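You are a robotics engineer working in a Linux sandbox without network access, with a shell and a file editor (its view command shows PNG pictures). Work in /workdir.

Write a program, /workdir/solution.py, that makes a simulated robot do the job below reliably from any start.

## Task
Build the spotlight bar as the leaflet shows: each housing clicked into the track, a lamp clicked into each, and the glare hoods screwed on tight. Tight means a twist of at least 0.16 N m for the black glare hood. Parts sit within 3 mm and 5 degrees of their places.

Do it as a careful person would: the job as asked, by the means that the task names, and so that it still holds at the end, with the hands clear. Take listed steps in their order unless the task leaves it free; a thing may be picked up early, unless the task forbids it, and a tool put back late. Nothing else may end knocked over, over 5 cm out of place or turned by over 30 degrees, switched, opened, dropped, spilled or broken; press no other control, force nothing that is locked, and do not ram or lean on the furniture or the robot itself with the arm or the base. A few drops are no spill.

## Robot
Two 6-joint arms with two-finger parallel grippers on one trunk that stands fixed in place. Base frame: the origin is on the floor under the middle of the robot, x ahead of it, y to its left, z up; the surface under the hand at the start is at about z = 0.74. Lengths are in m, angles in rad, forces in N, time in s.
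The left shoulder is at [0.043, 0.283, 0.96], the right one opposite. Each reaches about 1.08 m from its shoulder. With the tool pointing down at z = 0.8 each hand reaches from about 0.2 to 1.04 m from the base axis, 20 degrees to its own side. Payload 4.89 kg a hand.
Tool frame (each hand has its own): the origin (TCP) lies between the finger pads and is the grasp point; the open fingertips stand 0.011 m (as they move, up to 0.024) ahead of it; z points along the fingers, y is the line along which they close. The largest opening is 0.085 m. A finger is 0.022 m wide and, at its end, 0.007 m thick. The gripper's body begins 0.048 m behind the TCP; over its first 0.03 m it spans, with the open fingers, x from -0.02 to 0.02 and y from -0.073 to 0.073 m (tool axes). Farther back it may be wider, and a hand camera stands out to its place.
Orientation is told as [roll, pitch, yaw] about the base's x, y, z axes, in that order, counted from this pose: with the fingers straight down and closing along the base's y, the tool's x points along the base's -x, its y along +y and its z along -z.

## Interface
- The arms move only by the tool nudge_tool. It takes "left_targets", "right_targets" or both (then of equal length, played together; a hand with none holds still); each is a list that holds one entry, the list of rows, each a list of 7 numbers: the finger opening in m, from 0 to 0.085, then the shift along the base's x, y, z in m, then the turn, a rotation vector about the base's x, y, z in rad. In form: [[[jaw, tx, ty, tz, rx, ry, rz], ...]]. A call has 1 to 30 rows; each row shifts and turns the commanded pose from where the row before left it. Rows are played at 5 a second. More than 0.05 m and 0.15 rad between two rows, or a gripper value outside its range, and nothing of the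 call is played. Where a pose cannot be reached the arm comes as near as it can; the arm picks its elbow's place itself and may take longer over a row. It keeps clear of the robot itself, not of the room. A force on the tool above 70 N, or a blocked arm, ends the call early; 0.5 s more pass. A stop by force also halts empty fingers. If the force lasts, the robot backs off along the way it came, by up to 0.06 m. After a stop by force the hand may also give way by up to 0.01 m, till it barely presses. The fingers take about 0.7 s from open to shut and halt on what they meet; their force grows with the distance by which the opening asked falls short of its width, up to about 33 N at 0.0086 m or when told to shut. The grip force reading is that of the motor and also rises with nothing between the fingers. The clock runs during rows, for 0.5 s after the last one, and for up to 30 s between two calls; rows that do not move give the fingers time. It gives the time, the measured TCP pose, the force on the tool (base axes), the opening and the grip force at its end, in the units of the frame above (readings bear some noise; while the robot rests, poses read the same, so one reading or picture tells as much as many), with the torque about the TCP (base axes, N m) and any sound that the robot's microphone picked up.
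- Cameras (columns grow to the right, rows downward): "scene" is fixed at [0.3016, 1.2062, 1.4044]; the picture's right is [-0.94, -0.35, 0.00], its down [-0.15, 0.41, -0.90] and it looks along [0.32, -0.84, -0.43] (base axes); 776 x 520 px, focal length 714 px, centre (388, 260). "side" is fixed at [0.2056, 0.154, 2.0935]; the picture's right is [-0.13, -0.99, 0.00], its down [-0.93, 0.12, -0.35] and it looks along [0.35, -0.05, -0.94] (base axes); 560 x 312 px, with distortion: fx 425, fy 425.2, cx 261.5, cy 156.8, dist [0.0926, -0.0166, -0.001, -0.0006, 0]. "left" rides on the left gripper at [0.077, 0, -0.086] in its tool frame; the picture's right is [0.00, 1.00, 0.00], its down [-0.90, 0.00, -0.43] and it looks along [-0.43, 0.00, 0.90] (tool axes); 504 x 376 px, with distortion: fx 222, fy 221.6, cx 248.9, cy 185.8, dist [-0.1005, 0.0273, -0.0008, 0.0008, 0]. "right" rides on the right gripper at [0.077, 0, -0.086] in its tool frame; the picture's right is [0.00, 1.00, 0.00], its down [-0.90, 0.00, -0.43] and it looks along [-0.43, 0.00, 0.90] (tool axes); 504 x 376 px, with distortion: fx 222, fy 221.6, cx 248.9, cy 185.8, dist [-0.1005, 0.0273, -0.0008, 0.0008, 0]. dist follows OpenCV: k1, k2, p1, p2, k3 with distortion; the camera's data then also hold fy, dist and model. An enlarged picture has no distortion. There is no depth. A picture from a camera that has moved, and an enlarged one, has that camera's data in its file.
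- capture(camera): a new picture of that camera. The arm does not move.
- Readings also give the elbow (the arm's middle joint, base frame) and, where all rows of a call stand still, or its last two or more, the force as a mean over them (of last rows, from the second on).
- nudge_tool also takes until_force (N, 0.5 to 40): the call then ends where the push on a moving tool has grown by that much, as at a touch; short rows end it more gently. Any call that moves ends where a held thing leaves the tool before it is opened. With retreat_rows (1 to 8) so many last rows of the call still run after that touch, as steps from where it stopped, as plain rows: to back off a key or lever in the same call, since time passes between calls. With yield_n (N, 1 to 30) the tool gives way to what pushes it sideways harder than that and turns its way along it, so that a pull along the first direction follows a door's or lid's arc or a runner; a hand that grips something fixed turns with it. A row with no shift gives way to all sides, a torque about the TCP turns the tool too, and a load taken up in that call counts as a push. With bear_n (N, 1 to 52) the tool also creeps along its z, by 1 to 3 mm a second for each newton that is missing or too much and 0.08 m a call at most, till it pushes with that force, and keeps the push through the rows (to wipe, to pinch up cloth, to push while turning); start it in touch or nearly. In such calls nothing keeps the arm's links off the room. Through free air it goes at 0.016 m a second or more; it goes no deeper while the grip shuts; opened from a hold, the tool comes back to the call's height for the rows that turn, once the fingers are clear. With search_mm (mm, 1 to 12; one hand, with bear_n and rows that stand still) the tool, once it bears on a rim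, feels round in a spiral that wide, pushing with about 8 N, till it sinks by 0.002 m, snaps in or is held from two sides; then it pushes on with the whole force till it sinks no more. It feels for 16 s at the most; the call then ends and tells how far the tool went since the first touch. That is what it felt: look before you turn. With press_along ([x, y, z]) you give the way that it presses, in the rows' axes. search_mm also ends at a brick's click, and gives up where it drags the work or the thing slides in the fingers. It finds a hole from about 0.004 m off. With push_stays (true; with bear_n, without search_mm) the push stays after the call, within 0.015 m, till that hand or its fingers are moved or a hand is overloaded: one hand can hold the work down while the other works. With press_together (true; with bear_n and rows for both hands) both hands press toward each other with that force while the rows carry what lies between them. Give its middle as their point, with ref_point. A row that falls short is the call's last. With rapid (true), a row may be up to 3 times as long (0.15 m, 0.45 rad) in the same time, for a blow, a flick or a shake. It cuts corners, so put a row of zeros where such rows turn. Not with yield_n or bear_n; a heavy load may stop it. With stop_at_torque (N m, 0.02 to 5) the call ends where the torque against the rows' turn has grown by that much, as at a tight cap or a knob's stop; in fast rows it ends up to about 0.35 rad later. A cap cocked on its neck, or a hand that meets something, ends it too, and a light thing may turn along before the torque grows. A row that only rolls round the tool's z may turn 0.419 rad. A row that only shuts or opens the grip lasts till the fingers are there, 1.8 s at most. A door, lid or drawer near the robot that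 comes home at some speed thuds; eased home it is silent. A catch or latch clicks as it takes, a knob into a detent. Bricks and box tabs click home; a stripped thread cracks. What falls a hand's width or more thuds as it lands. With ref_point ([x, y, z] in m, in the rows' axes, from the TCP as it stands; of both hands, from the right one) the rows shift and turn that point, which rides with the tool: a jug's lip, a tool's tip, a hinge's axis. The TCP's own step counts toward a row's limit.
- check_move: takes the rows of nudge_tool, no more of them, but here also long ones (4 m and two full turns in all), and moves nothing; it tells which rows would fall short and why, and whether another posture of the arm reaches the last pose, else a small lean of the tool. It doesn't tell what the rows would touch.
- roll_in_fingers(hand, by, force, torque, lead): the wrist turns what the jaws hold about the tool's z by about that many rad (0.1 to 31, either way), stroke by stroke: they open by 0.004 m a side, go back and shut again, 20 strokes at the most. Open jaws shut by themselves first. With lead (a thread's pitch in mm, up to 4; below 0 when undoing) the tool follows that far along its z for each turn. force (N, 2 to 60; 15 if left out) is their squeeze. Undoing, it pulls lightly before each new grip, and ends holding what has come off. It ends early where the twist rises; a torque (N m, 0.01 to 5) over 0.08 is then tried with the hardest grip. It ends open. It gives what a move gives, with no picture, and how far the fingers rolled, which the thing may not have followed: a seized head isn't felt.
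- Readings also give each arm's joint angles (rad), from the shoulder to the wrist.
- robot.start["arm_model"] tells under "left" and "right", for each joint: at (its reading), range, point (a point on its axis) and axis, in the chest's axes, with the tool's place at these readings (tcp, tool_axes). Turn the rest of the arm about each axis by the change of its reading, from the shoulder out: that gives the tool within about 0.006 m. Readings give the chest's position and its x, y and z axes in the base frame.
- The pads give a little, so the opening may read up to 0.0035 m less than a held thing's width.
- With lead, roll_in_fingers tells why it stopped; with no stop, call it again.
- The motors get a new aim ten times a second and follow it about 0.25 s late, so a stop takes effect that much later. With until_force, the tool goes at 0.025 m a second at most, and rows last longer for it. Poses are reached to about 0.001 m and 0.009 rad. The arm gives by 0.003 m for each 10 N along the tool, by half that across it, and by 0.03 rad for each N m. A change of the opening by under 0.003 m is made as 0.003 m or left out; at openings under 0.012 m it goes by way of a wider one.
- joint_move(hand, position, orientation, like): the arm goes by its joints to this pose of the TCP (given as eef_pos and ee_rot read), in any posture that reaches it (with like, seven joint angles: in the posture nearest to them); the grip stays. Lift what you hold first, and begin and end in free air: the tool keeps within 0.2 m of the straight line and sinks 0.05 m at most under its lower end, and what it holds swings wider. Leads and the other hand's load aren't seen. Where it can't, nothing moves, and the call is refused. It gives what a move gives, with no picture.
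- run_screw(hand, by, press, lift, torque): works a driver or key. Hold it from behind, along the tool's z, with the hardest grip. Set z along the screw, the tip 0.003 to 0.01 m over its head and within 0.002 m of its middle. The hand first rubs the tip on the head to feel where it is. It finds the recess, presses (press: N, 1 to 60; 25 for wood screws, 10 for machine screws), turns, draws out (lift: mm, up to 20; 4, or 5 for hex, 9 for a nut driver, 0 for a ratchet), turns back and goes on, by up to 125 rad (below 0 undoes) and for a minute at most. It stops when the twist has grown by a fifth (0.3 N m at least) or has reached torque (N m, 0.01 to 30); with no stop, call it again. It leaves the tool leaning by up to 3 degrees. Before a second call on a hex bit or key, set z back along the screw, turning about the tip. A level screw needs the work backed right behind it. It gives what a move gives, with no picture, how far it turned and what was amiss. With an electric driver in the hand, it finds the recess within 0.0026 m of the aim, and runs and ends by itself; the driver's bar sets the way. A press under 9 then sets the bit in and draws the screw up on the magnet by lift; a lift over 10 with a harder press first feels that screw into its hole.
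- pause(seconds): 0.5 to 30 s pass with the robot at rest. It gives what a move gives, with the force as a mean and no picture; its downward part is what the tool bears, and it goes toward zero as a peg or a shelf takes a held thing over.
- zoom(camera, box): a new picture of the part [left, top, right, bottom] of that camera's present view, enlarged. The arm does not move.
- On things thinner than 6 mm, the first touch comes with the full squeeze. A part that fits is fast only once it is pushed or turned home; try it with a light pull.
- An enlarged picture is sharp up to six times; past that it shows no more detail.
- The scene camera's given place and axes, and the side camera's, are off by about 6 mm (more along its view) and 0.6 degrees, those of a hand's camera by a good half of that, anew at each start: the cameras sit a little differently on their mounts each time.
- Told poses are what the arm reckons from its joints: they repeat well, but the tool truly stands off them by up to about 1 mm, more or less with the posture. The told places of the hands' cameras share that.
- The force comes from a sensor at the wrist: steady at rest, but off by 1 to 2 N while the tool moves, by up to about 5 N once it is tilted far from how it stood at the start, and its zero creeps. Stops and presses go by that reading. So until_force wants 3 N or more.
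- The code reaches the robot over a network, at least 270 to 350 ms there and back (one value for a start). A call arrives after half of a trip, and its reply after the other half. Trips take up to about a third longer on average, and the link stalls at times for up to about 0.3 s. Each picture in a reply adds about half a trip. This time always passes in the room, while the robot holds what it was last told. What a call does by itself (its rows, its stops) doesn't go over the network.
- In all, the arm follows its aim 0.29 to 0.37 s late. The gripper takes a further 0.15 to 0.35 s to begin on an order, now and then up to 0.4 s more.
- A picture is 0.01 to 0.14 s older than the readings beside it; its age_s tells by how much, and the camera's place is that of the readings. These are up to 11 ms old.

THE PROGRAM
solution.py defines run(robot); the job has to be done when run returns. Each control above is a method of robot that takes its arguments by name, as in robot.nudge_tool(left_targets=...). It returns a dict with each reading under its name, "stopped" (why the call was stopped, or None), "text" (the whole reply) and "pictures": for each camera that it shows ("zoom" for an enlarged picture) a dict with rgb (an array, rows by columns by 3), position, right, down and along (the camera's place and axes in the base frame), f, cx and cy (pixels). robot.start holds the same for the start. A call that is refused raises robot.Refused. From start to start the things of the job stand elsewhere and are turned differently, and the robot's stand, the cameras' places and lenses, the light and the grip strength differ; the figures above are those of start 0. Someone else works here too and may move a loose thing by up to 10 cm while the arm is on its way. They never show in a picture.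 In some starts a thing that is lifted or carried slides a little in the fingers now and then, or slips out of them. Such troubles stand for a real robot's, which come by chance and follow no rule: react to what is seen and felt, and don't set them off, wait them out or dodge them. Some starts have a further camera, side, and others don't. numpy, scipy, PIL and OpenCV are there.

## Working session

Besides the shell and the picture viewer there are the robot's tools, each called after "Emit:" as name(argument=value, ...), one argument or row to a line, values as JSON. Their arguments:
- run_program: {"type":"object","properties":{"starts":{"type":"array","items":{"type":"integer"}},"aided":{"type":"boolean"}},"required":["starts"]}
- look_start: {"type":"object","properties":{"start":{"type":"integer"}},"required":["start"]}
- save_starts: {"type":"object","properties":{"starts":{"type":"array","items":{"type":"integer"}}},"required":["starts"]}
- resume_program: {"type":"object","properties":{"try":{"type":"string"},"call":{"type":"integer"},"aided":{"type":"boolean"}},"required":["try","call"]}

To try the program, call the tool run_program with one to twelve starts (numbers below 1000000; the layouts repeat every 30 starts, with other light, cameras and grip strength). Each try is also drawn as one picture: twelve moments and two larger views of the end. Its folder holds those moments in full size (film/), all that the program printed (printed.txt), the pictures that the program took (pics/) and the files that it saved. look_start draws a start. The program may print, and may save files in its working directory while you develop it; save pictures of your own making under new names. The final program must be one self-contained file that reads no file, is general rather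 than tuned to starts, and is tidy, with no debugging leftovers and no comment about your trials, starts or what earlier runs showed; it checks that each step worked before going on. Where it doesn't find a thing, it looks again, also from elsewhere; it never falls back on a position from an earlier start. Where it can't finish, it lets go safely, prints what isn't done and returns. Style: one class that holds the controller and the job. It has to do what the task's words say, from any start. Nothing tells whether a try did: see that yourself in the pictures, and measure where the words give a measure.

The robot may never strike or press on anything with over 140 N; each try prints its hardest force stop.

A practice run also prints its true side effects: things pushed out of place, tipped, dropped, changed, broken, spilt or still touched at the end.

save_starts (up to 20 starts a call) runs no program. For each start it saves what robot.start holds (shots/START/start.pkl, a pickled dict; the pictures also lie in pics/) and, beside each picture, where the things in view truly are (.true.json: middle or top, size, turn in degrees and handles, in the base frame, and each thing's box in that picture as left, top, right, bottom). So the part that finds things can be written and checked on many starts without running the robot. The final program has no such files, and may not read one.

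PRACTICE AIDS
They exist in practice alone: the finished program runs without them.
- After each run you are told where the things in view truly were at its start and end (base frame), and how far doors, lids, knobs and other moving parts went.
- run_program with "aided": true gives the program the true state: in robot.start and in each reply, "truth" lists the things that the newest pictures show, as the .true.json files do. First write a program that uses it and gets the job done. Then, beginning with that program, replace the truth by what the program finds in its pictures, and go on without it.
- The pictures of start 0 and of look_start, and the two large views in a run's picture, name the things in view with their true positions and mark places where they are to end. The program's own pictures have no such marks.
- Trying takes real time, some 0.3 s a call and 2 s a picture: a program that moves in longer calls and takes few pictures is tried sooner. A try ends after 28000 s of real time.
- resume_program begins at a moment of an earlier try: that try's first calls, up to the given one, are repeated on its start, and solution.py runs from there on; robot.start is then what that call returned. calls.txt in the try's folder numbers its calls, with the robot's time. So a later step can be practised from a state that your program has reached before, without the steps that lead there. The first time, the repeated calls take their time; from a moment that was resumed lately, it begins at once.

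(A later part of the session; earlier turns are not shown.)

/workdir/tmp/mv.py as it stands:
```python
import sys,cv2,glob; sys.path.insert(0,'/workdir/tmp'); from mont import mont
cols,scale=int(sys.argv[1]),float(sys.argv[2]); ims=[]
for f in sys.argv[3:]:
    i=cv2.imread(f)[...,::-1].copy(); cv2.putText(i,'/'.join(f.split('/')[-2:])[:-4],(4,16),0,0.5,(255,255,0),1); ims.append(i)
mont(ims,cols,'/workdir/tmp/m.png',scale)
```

Emit:
run_program(
  starts=[930,934,935,936,938,939,941,942,945,946,955,958],
)

```text
start 930: the program ran to its end; ended at 1031 s after 398 calls; force stops 0; side effects: none; picture: runs/043_start930/film.png
truly, at the start (base frame, m): white lighting track middle [0.756, 0.08, 0.753], turned 79.0 degrees; white spot housing middle [0.505, 0.396, 0.762], turned -166.0 degrees; white spot housing middle [0.876, 0.456, 0.762], turned 162.0 degrees; white spot housing middle [0.639, 0.374, 0.762], turned -135.0 degrees; reflector lamp middle [0.665, -0.221, 0.782], turned -118.0 degrees; reflector lamp middle [0.724, -0.253, 0.782], turned -118.0 degrees; reflector lamp middle [0.784, -0.285, 0.782], turned -118.0 degrees; black glare hood middle [0.767, 0.377, 0.762], turned -146.0 degrees; black glare hood middle [0.58, 0.009, 0.762], turned 132.0 degrees; black glare hood middle [0.622, -0.11, 0.762], turned 90.0 degrees; wooden lamp block middle [0.724, -0.253, 0.757], turned -118.0 degrees
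truly, at the end (base frame, m): white lighting track middle [0.755, 0.081, 0.753], turned 78.0 degrees; white spot housing middle [0.781, 0.203, 0.8], turned 78.0 degrees; white spot housing middle [0.73, -0.042, 0.8], turned 78.0 degrees; white spot housing middle [0.755, 0.081, 0.8], turned 78.0 degrees; reflector lamp middle [0.781, 0.203, 0.844], turned -100.0 degrees; reflector lamp middle [0.755, 0.081, 0.844], turned -102.0 degrees; reflector lamp middle [0.73, -0.042, 0.844], turned -100.0 degrees; black glare hood middle [0.73, -0.042, 0.863], turned -149.0 degrees; black glare hood middle [0.755, 0.081, 0.863], turned 164.0 degrees; black glare hood middle [0.781, 0.203, 0.863], turned 122.0 degrees
Looking again, since the housing isn't where it was.

start 934: the program ran to its end; ended at 1009 s after 394 calls; force stops 0; side effects: none; picture: runs/043_start934/film.png
truly, at the start (base frame, m): white lighting track middle [0.68, -0.099, 0.753], turned -88.0 degrees; white spot housing middle [0.432, 0.055, 0.762], turned -167.0 degrees; white spot housing middle [0.807, -0.01, 0.762], turned -180.0 degrees; white spot housing middle [0.498, 0.0, 0.762], turned 138.0 degrees; reflector lamp middle [0.733, -0.419, 0.782], turned -103.0 degrees; reflector lamp middle [0.799, -0.435, 0.782], turned -103.0 degrees; reflector lamp middle [0.866, -0.45, 0.782], turned -103.0 degrees; black glare hood middle [0.526, -0.207, 0.762], turned 118.0 degrees; black glare hood middle [0.789, -0.255, 0.762], turned 154.0 degrees; black glare hood middle [0.8, -0.159, 0.762], turned 166.0 degrees; leaflet middle [0.963, -0.076, 0.873], turned -90.0 degrees; wooden lamp block middle [0.799, -0.435, 0.757], turned -103.0 degrees
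truly, at the end (base frame, m): white lighting track middle [0.68, -0.099, 0.753], turned -88.0 degrees; white spot housing middle [0.684, -0.224, 0.8], turned 92.0 degrees; white spot housing middle [0.676, 0.026, 0.8], turned 92.0 degrees; white spot housing middle [0.68, -0.099, 0.8], turned 92.0 degrees; reflector lamp middle [0.684, -0.224, 0.844], turned -102.0 degrees; reflector lamp middle [0.68, -0.099, 0.844], turned -102.0 degrees; reflector lamp middle [0.676, 0.026, 0.844], turned -71.0 degrees; black glare hood middle [0.68, -0.099, 0.863], turned 144.0 degrees; black glare hood middle [0.676, 0.026, 0.863], turned 136.0 degrees; black glare hood middle [0.684, -0.224, 0.863], turned -177.0 degrees

start 935: the program ran to its end; ended at 971 s after 375 calls; force stops 0; side effects: none; picture: runs/043_start935/film.png
truly, at the start (base frame, m): white lighting track middle [0.673, -0.051, 0.753], turned -88.0 degrees; white spot housing middle [0.389, 0.265, 0.762], turned 176.0 degrees; white spot housing middle [0.733, 0.246, 0.762], turned 118.0 degrees; white spot housing middle [0.817, 0.101, 0.762], turned 138.0 degrees; reflector lamp middle [0.557, -0.323, 0.782], turned -97.0 degrees; reflector lamp middle [0.624, -0.332, 0.782], turned -97.0 degrees; reflector lamp middle [0.692, -0.341, 0.782], turned -97.0 degrees; black glare hood middle [0.552, 0.208, 0.762], turned -62.0 degrees; black glare hood middle [0.506, -0.074, 0.762], turned 101.0 degrees; black glare hood middle [0.778, -0.014, 0.762], turned -47.0 degrees; wooden lamp block middle [0.624, -0.332, 0.757], turned -97.0 degrees
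truly, at the end (base frame, m): white lighting track middle [0.675, -0.051, 0.753], turned -88.0 degrees; white spot housing middle [0.67, 0.074, 0.8], turned 93.0 degrees; white spot housing middle [0.675, -0.051, 0.8], turned 92.0 degrees; white spot housing middle [0.68, -0.176, 0.8], turned 92.0 degrees; reflector lamp middle [0.68, -0.176, 0.844], turned -95.0 degrees; reflector lamp middle [0.67, 0.074, 0.844], turned -65.0 degrees; reflector lamp middle [0.675, -0.051, 0.844], turned -66.0 degrees; black glare hood middle [0.68, -0.176, 0.863], turned -83.0 degrees; black glare hood middle [0.67, 0.074, 0.863], turned 113.0 degrees; black glare hood middle [0.675, -0.051, 0.863], turned -41.0 degrees

start 936: the program ran to its end; ended at 959 s after 364 calls; force stops 0; side effects: none; picture: runs/043_start936/film.png
truly, at the start (base frame, m): white lighting track middle [0.751, 0.015, 0.753], turned -84.0 degrees; white spot housing middle [0.561, 0.092, 0.762], turned -72.0 degrees; white spot housing middle [0.81, 0.293, 0.762], turned -72.0 degrees; white spot housing middle [0.741, 0.43, 0.762], turned 58.0 degrees; reflector lamp middle [0.666, -0.282, 0.782], turned -92.0 degrees; reflector lamp middle [0.734, -0.284, 0.782], turned -92.0 degrees; reflector lamp middle [0.802, -0.286, 0.782], turned -92.0 degrees; black glare hood middle [0.498, 0.35, 0.762], turned 167.0 degrees; black glare hood middle [0.578, 0.286, 0.762], turned -137.0 degrees; black glare hood middle [0.568, -0.242, 0.762], turned -123.0 degrees; wooden lamp block middle [0.734, -0.284, 0.757], turned -92.0 degrees
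truly, at the end (base frame, m): white lighting track middle [0.75, 0.015, 0.753], turned -84.0 degrees; white spot housing middle [0.75, 0.015, 0.8], turned 96.0 degrees; white spot housing middle [0.763, -0.109, 0.8], turned 96.0 degrees; white spot housing middle [0.737, 0.14, 0.8], turned 96.0 degrees; reflector lamp middle [0.763, -0.109, 0.844], turned -95.0 degrees; reflector lamp middle [0.75, 0.015, 0.844], turned -57.0 degrees; reflector lamp middle [0.737, 0.14, 0.844], turned -65.0 degrees; black glare hood middle [0.737, 0.14, 0.863], turned 154.0 degrees; black glare hood middle [0.75, 0.015, 0.863], turned -155.0 degrees; black glare hood middle [0.763, -0.109, 0.863], turned -105.0 degrees

start 938: the program ran to its end; ended at 1029 s after 402 calls; force stops 0; side effects: none; picture: runs/043_start938/film.png
truly, at the start (base frame, m): white lighting track middle [0.659, -0.069, 0.753], turned -89.0 degrees; white spot housing middle [0.785, 0.242, 0.762], turned 28.0 degrees; white spot housing middle [0.644, 0.379, 0.762], turned -81.0 degrees; white spot housing middle [0.761, 0.016, 0.762], turned 180.0 degrees; reflector lamp middle [0.635, -0.327, 0.782], turned -100.0 degrees; reflector lamp middle [0.702, -0.34, 0.782], turned -100.0 degrees; reflector lamp middle [0.769, -0.352, 0.782], turned -100.0 degrees; black glare hood middle [0.471, 0.34, 0.762], turned -58.0 degrees; black glare hood middle [0.772, -0.206, 0.762], turned 110.0 degrees; black glare hood middle [0.524, -0.335, 0.762], turned 116.0 degrees; wooden lamp block middle [0.702, -0.34, 0.757], turned -100.0 degrees; leaflet middle [0.924, -0.053, 0.873], turned -90.0 degrees
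truly, at the end (base frame, m): white lighting track middle [0.659, -0.068, 0.753], turned -89.0 degrees; white spot housing middle [0.659, -0.068, 0.8], turned 91.0 degrees; white spot housing middle [0.661, -0.193, 0.8], turned 90.0 degrees; white spot housing middle [0.657, 0.057, 0.8], turned 91.0 degrees; reflector lamp middle [0.657, 0.057, 0.844], turned -70.0 degrees; reflector lamp middle [0.661, -0.193, 0.844], turned -100.0 degrees; reflector lamp middle [0.659, -0.068, 0.844], turned -69.0 degrees; black glare hood middle [0.659, -0.068, 0.863], turned -86.0 degrees; black glare hood middle [0.661, -0.193, 0.863], turned 87.0 degrees; black glare hood middle [0.657, 0.057, 0.863], turned 157.0 degrees
Looking again, since the fingers didn't get the hood.

start 939: the program ran to its end; ended at 956 s after 374 calls; force stops 0; side effects: none; picture: runs/043_start939/film.png
truly, at the start (base frame, m): white lighting track middle [0.729, -0.053, 0.753], turned -111.0 degrees; white spot housing middle [0.528, 0.202, 0.762], turned 169.0 degrees; white spot housing middle [0.63, 0.328, 0.762], turned -109.0 degrees; white spot housing middle [0.47, 0.072, 0.762], turned -5.0 degrees; reflector lamp middle [0.608, -0.325, 0.782], turned -105.0 degrees; reflector lamp middle [0.673, -0.342, 0.782], turned -105.0 degrees; reflector lamp middle [0.739, -0.36, 0.782], turned -105.0 degrees; black glare hood middle [0.566, -0.139, 0.762], turned 84.0 degrees; black glare hood middle [0.489, -0.079, 0.762], turned -40.0 degrees; black glare hood middle [0.432, -0.201, 0.762], turned -55.0 degrees; wooden lamp block middle [0.673, -0.342, 0.757], turned -105.0 degrees; leaflet middle [0.96, -0.011, 0.873], turned -91.0 degrees
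truly, at the end (base frame, m): white lighting track middle [0.729, -0.053, 0.753], turned -111.0 degrees; white spot housing middle [0.773, 0.064, 0.8], turned 69.0 degrees; white spot housing middle [0.729, -0.053, 0.8], turned 69.0 degrees; white spot housing middle [0.685, -0.17, 0.8], turned 69.0 degrees; reflector lamp middle [0.729, -0.053, 0.844], turned -95.0 degrees; reflector lamp middle [0.685, -0.17, 0.844], turned -95.0 degrees; reflector lamp middle [0.773, 0.064, 0.844], turned -66.0 degrees; black glare hood middle [0.729, -0.053, 0.863], turned 97.0 degrees; black glare hood middle [0.685, -0.17, 0.863], turned -47.0 degrees; black glare hood middle [0.773, 0.064, 0.863], turned -6.0 degrees

start 941: the program ran to its end; ended at 958 s after 373 calls; force stops 0; side effects: none; picture: runs/043_start941/film.png
truly, at the start (base frame, m): white lighting track middle [0.774, 0.119, 0.753], turned 94.0 degrees; white spot housing middle [0.496, 0.271, 0.762], turned -5.0 degrees; white spot housing middle [0.621, 0.3, 0.762], turned 92.0 degrees; white spot housing middle [0.646, 0.461, 0.762], turned 106.0 degrees; reflector lamp middle [0.721, -0.286, 0.782], turned -100.0 degrees; reflector lamp middle [0.788, -0.298, 0.782], turned -100.0 degrees; reflector lamp middle [0.855, -0.309, 0.782], turned -100.0 degrees; black glare hood middle [0.614, 0.123, 0.762], turned -71.0 degrees; black glare hood middle [0.555, -0.159, 0.762], turned -144.0 degrees; black glare hood middle [0.657, 0.196, 0.762], turned 91.0 degrees; wooden lamp block middle [0.788, -0.298, 0.757], turned -100.0 degrees
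truly, at the end (base frame, m): white lighting track middle [0.774, 0.121, 0.753], turned 94.0 degrees; white spot housing middle [0.774, 0.121, 0.8], turned 93.0 degrees; white spot housing middle [0.782, -0.004, 0.8], turned 94.0 degrees; white spot housing middle [0.766, 0.245, 0.8], turned 94.0 degrees; reflector lamp middle [0.774, 0.121, 0.844], turned -64.0 degrees; reflector lamp middle [0.766, 0.245, 0.844], turned -68.0 degrees; reflector lamp middle [0.782, -0.004, 0.844], turned -66.0 degrees; black glare hood middle [0.766, 0.245, 0.863], turned -53.0 degrees; black glare hood middle [0.782, -0.004, 0.863], turned -100.0 degrees; black glare hood middle [0.774, 0.121, 0.863], turned 75.0 degrees

start 942: the program ran to its end; ended at 946 s after 367 calls; force stops 0; side effects: none; picture: runs/043_start942/film.png
truly, at the start (base frame, m): white lighting track middle [0.76, -0.05, 0.753], turned -89.0 degrees; white spot housing middle [0.48, 0.033, 0.762], turned -18.0 degrees; white spot housing middle [0.875, 0.116, 0.762], turned 174.0 degrees; white spot housing middle [0.533, 0.265, 0.762], turned -152.0 degrees; reflector lamp middle [0.721, -0.354, 0.782], turned -93.0 degrees; reflector lamp middle [0.789, -0.357, 0.782], turned -93.0 degrees; reflector lamp middle [0.857, -0.36, 0.782], turned -93.0 degrees; black glare hood middle [0.719, 0.25, 0.762], turned 11.0 degrees; black glare hood middle [0.841, 0.255, 0.762], turned 141.0 degrees; black glare hood middle [0.63, -0.156, 0.762], turned 123.0 degrees; wooden lamp block middle [0.789, -0.357, 0.757], turned -93.0 degrees
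truly, at the end (base frame, m): white lighting track middle [0.76, -0.049, 0.753], turned -90.0 degrees; white spot housing middle [0.759, 0.076, 0.8], turned 91.0 degrees; white spot housing middle [0.761, -0.174, 0.8], turned 90.0 degrees; white spot housing middle [0.76, -0.049, 0.8], turned 90.0 degrees; reflector lamp middle [0.759, 0.076, 0.844], turned -62.0 degrees; reflector lamp middle [0.76, -0.049, 0.844], turned -62.0 degrees; reflector lamp middle [0.761, -0.174, 0.844], turned -92.0 degrees; black glare hood middle [0.759, 0.076, 0.863], turned -10.0 degrees; black glare hood middle [0.76, -0.049, 0.863], turned 124.0 degrees; black glare hood middle [0.761, -0.174, 0.863], turned 137.0 degrees

start 945: the program ran to its end; ended at 1071 s after 440 calls; force stops 0; side effects: none; picture: runs/043_start945/film.png
truly, at the start (base frame, m): white lighting track middle [0.528, 0.154, 0.753], turned 178.0 degrees; white spot housing middle [0.739, 0.031, 0.762], turned -65.0 degrees; white spot housing middle [0.63, -0.035, 0.762], turned 165.0 degrees; white spot housing middle [0.705, 0.283, 0.762], turned 78.0 degrees; reflector lamp middle [0.661, -0.336, 0.782], turned -112.0 degrees; reflector lamp middle [0.724, -0.361, 0.782], turned -112.0 degrees; reflector lamp middle [0.787, -0.387, 0.782], turned -112.0 degrees; black glare hood middle [0.807, 0.164, 0.762], turned 133.0 degrees; black glare hood middle [0.589, -0.169, 0.762], turned -95.0 degrees; black glare hood middle [0.713, -0.164, 0.762], turned 83.0 degrees; wooden lamp block middle [0.724, -0.361, 0.757], turned -112.0 degrees
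truly, at the end (base frame, m): white lighting track middle [0.528, 0.154, 0.753], turned 178.0 degrees; white spot housing middle [0.403, 0.158, 0.8], turned 178.0 degrees; white spot housing middle [0.528, 0.154, 0.8], turned 178.0 degrees; white spot housing middle [0.653, 0.149, 0.8], turned -2.0 degrees; reflector lamp middle [0.653, 0.149, 0.844], turned -85.0 degrees; reflector lamp middle [0.528, 0.154, 0.844], turned -85.0 degrees; reflector lamp middle [0.403, 0.158, 0.844], turned -55.0 degrees; black glare hood middle [0.528, 0.154, 0.863], turned 141.0 degrees; black glare hood middle [0.653, 0.149, 0.863], turned -60.0 degrees; black glare hood middle [0.403, 0.158, 0.863], turned 129.0 degrees
Looking again, since the housing doesn't go into its seat.

start 946: the program ran to its end; ended at 1016 s after 396 calls; force stops 0; side effects: none; picture: runs/043_start946/film.png
truly, at the start (base frame, m): white lighting track middle [0.718, 0.048, 0.753], turned 89.0 degrees; white spot housing middle [0.722, 0.357, 0.762], turned 8.0 degrees; white spot housing middle [0.589, 0.371, 0.762], turned 15.0 degrees; white spot housing middle [0.564, 0.105, 0.762], turned 141.0 degrees; reflector lamp middle [0.589, -0.316, 0.782], turned -93.0 degrees; reflector lamp middle [0.657, -0.32, 0.782], turned -93.0 degrees; reflector lamp middle [0.725, -0.325, 0.782], turned -93.0 degrees; black glare hood middle [0.454, -0.075, 0.762], turned 90.0 degrees; black glare hood middle [0.81, 0.094, 0.762], turned -72.0 degrees; black glare hood middle [0.871, -0.236, 0.762], turned -61.0 degrees; wooden lamp block middle [0.657, -0.32, 0.757], turned -93.0 degrees
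truly, at the end (base frame, m): white lighting track middle [0.719, 0.048, 0.753], turned 89.0 degrees; white spot housing middle [0.719, 0.048, 0.8], turned 90.0 degrees; white spot housing middle [0.72, 0.173, 0.8], turned 90.0 degrees; white spot housing middle [0.718, -0.077, 0.8], turned 89.0 degrees; reflector lamp middle [0.72, 0.173, 0.844], turned -64.0 degrees; reflector lamp middle [0.719, 0.048, 0.844], turned -64.0 degrees; reflector lamp middle [0.718, -0.077, 0.844], turned -64.0 degrees; black glare hood middle [0.718, -0.077, 0.863], turned 96.0 degrees; black glare hood middle [0.72, 0.173, 0.863], turned 31.0 degrees; black glare hood middle [0.719, 0.048, 0.863], turned -38.0 degrees
Looking again, since the housing isn't where it was.

start 955: the program ran to its end; ended at 967 s after 377 calls; force stops 0; side effects: none; picture: runs/043_start955/film.png
truly, at the start (base frame, m): white lighting track middle [0.747, -0.034, 0.753], turned -89.0 degrees; white spot housing middle [0.572, 0.07, 0.762], turned 52.0 degrees; white spot housing middle [0.781, 0.245, 0.762], turned -88.0 degrees; white spot housing middle [0.875, 0.1, 0.762], turned 139.0 degrees; reflector lamp middle [0.761, -0.31, 0.782], turned -84.0 degrees; reflector lamp middle [0.829, -0.304, 0.782], turned -84.0 degrees; reflector lamp middle [0.896, -0.297, 0.782], turned -84.0 degrees; black glare hood middle [0.884, 0.24, 0.762], turned 118.0 degrees; black glare hood middle [0.651, -0.097, 0.762], turned -140.0 degrees; black glare hood middle [0.88, -0.104, 0.762], turned -107.0 degrees; wooden lamp block middle [0.829, -0.304, 0.757], turned -84.0 degrees
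truly, at the end (base frame, m): white lighting track middle [0.746, -0.033, 0.753], turned -89.0 degrees; white spot housing middle [0.745, 0.092, 0.8], turned 90.0 degrees; white spot housing middle [0.748, -0.158, 0.8], turned 91.0 degrees; white spot housing middle [0.746, -0.033, 0.8], turned 91.0 degrees; reflector lamp middle [0.746, -0.033, 0.844], turned -53.0 degrees; reflector lamp middle [0.745, 0.092, 0.844], turned -53.0 degrees; reflector lamp middle [0.748, -0.158, 0.844], turned -84.0 degrees; black glare hood middle [0.745, 0.092, 0.863], turned 99.0 degrees; black glare hood middle [0.746, -0.033, 0.863], turned -125.0 degrees; black glare hood middle [0.748, -0.158, 0.863], turned -118.0 degrees

start 958: the program ran to its end; ended at 967 s after 374 calls; force stops 0; side effects: none; picture: runs/043_start958/film.png
truly, at the start (base frame, m): white lighting track middle [0.646, 0.091, 0.753], turned -85.0 degrees; white spot housing middle [0.513, 0.411, 0.762], turned -67.0 degrees; white spot housing middle [0.468, 0.224, 0.762], turned 155.0 degrees; white spot housing middle [0.802, 0.489, 0.762], turned 31.0 degrees; reflector lamp middle [0.53, -0.206, 0.782], turned -91.0 degrees; reflector lamp middle [0.598, -0.208, 0.782], turned -91.0 degrees; reflector lamp middle [0.666, -0.209, 0.782], turned -91.0 degrees; black glare hood middle [0.773, 0.144, 0.762], turned -56.0 degrees; black glare hood middle [0.774, 0.001, 0.762], turned -139.0 degrees; black glare hood middle [0.502, -0.022, 0.762], turned 76.0 degrees; wooden lamp block middle [0.598, -0.208, 0.757], turned -91.0 degrees; leaflet middle [0.936, 0.082, 0.873], turned -94.0 degrees
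truly, at the end (base frame, m): white lighting track middle [0.646, 0.091, 0.753], turned -85.0 degrees; white spot housing middle [0.657, -0.033, 0.8], turned 95.0 degrees; white spot housing middle [0.635, 0.216, 0.8], turned 95.0 degrees; white spot housing middle [0.646, 0.091, 0.8], turned 95.0 degrees; reflector lamp middle [0.635, 0.216, 0.844], turned -56.0 degrees; reflector lamp middle [0.657, -0.033, 0.844], turned -85.0 degrees; reflector lamp middle [0.646, 0.091, 0.844], turned -56.0 degrees; black glare hood middle [0.635, 0.216, 0.863], turned -48.0 degrees; black glare hood middle [0.657, -0.033, 0.863], turned -123.0 degrees; black glare hood middle [0.646, 0.091, 0.863], turned 90.0 degrees
```

```bash
cd /workdir; ls runs/043_start945/pics/*.png | xargs -n1 basename | tr '\n' ' ' | cut -c1-1500; echo; python3 tmp/mv.py 4 0.75 $(ls runs/043_start945/pics/*.png | sed -n 23,42p)
```

```text
000_left.png 000_right.png 000_scene.png 000_side.png 004_left.png 006_left.png 009_left.png 011_left.png 015_right.png 018_right.png 020_right.png 023_right.png 026_right.png 028_right.png 031_right.png 033_right.png 036_right.png 040_left.png 043_left.png 046_left.png 048_left.png 051_left.png 054_left.png 062_zoom.png 063_left.png 064_zoom.png 073_left.png 082_zoom.png 083_left.png 084_zoom.png 092_zoom.png 093_left.png 095_zoom.png 104_zoom.png 105_left.png 106_zoom.png 113_zoom.png 114_left.png 115_zoom.png 122_zoom.png 123_left.png 124_zoom.png 132_zoom.png 133_left.png 134_zoom.png 149_right.png 151_right.png 159_zoom.png 160_right.png 161_zoom.png 169_right.png 175_zoom.png 176_right.png 177_zoom.png 185_right.png 192_zoom.png 193_right.png 194_zoom.png 203_right.png 210_zoom.png 211_right.png 212_zoom.png 220_right.png 227_zoom.png 228_right.png 229_zoom.png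 236_right.png 243_zoom.png 244_right.png 245_zoom.png 253_right.png 318_left.png 324_zoom.png 325_left.png 326_zoom.png 332_left.png 412_right.png 418_zoom.png 419_right.png 420_zoom.png 429_left.png 
```

View /workdir/tmp/m.png

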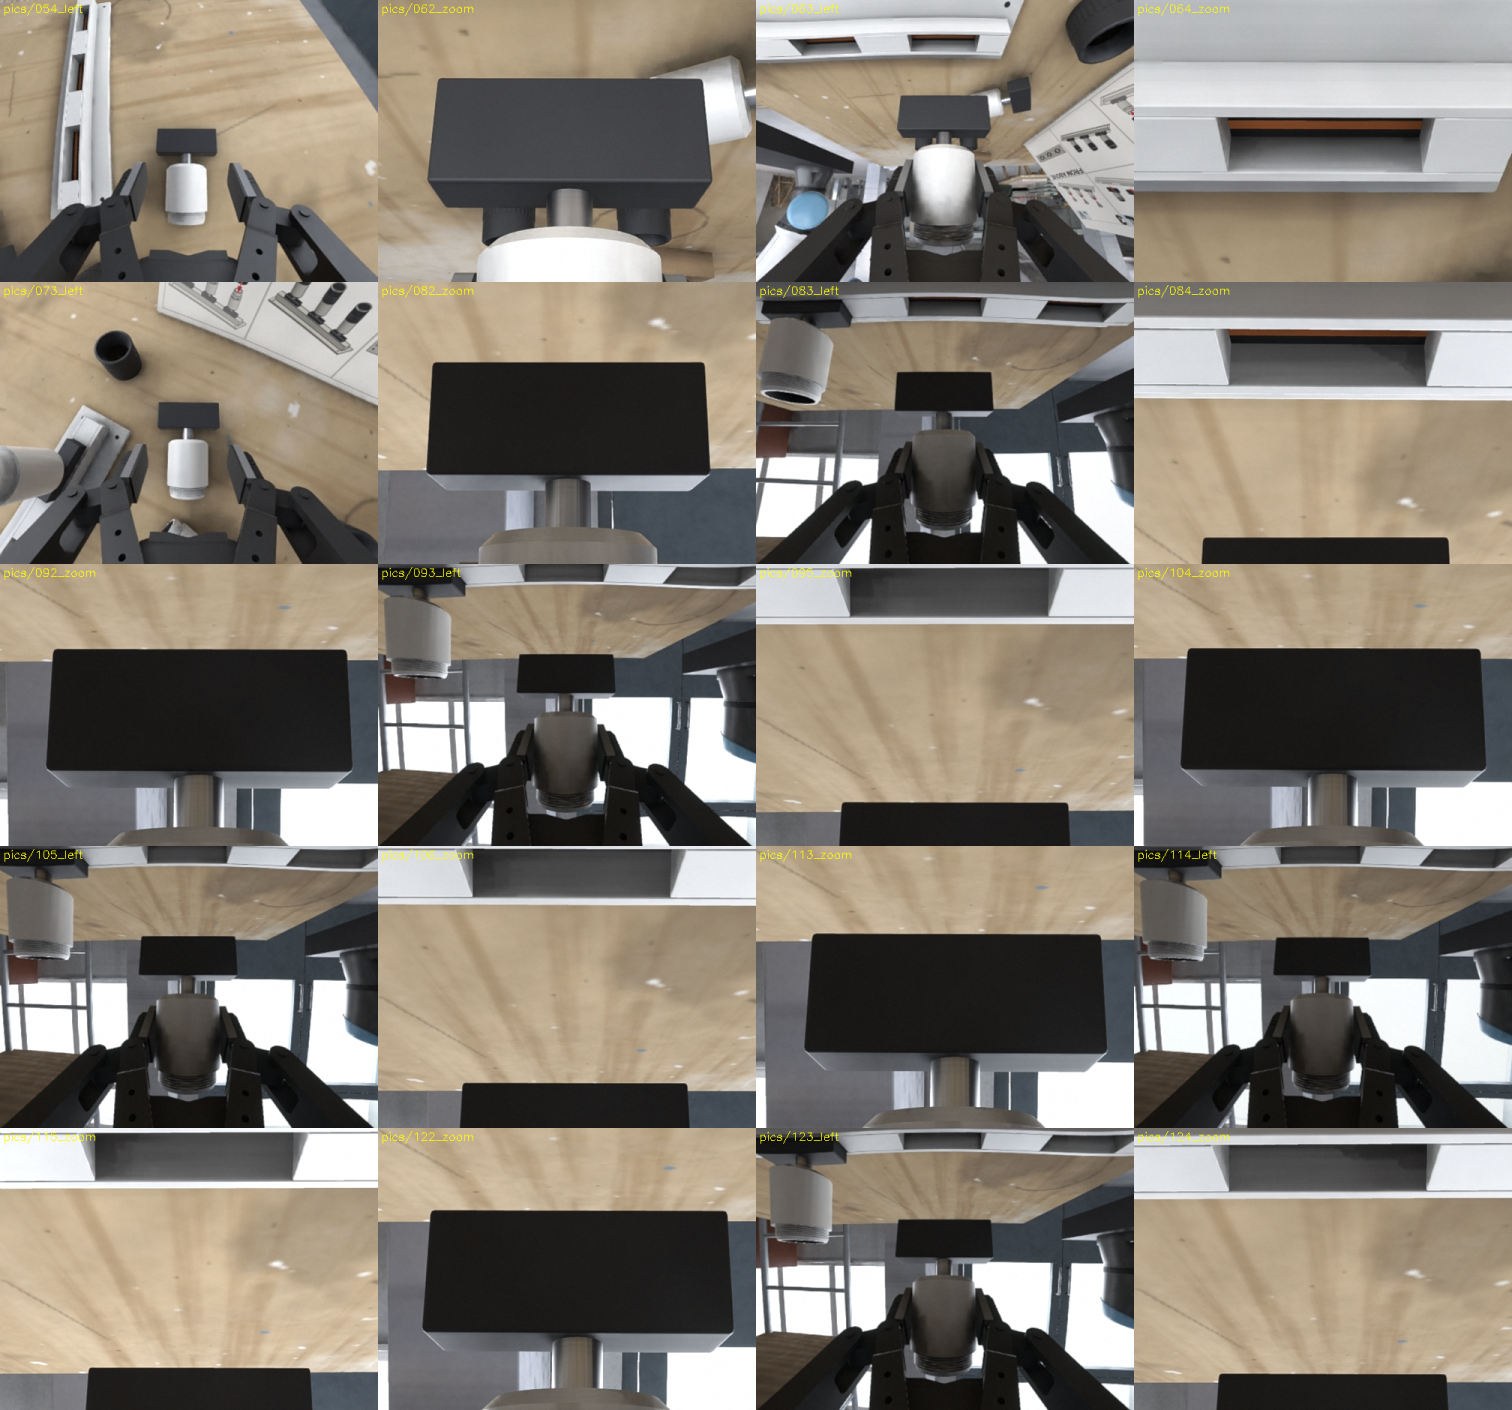

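```bash
cd /workdir; cmp solution.py runs/043_start958/solution.py && cmp solution.py runs/042_start901/solution.py && echo "final = tested build"; cat runs/04[23]_start*/printed.txt | grep -E "Looking again|Not done" | sort | uniq -c; grep -l slipped runs/04[23]_start*/printed.txt | wc -l
```

```text
final = tested build
      1 Looking again, since the fingers didn't get the hood.
      1 Looking again, since the fingers didn't get the housing.
      1 Looking again, since the fingers met something on their way to the housing.
      1 Looking again, since the hood isn't where it was.
      1 Looking again, since the housing doesn't go into its seat.
      5 Looking again, since the housing has slipped out of the fingers.
      5 Looking again, since the housing isn't where it was.
4
```

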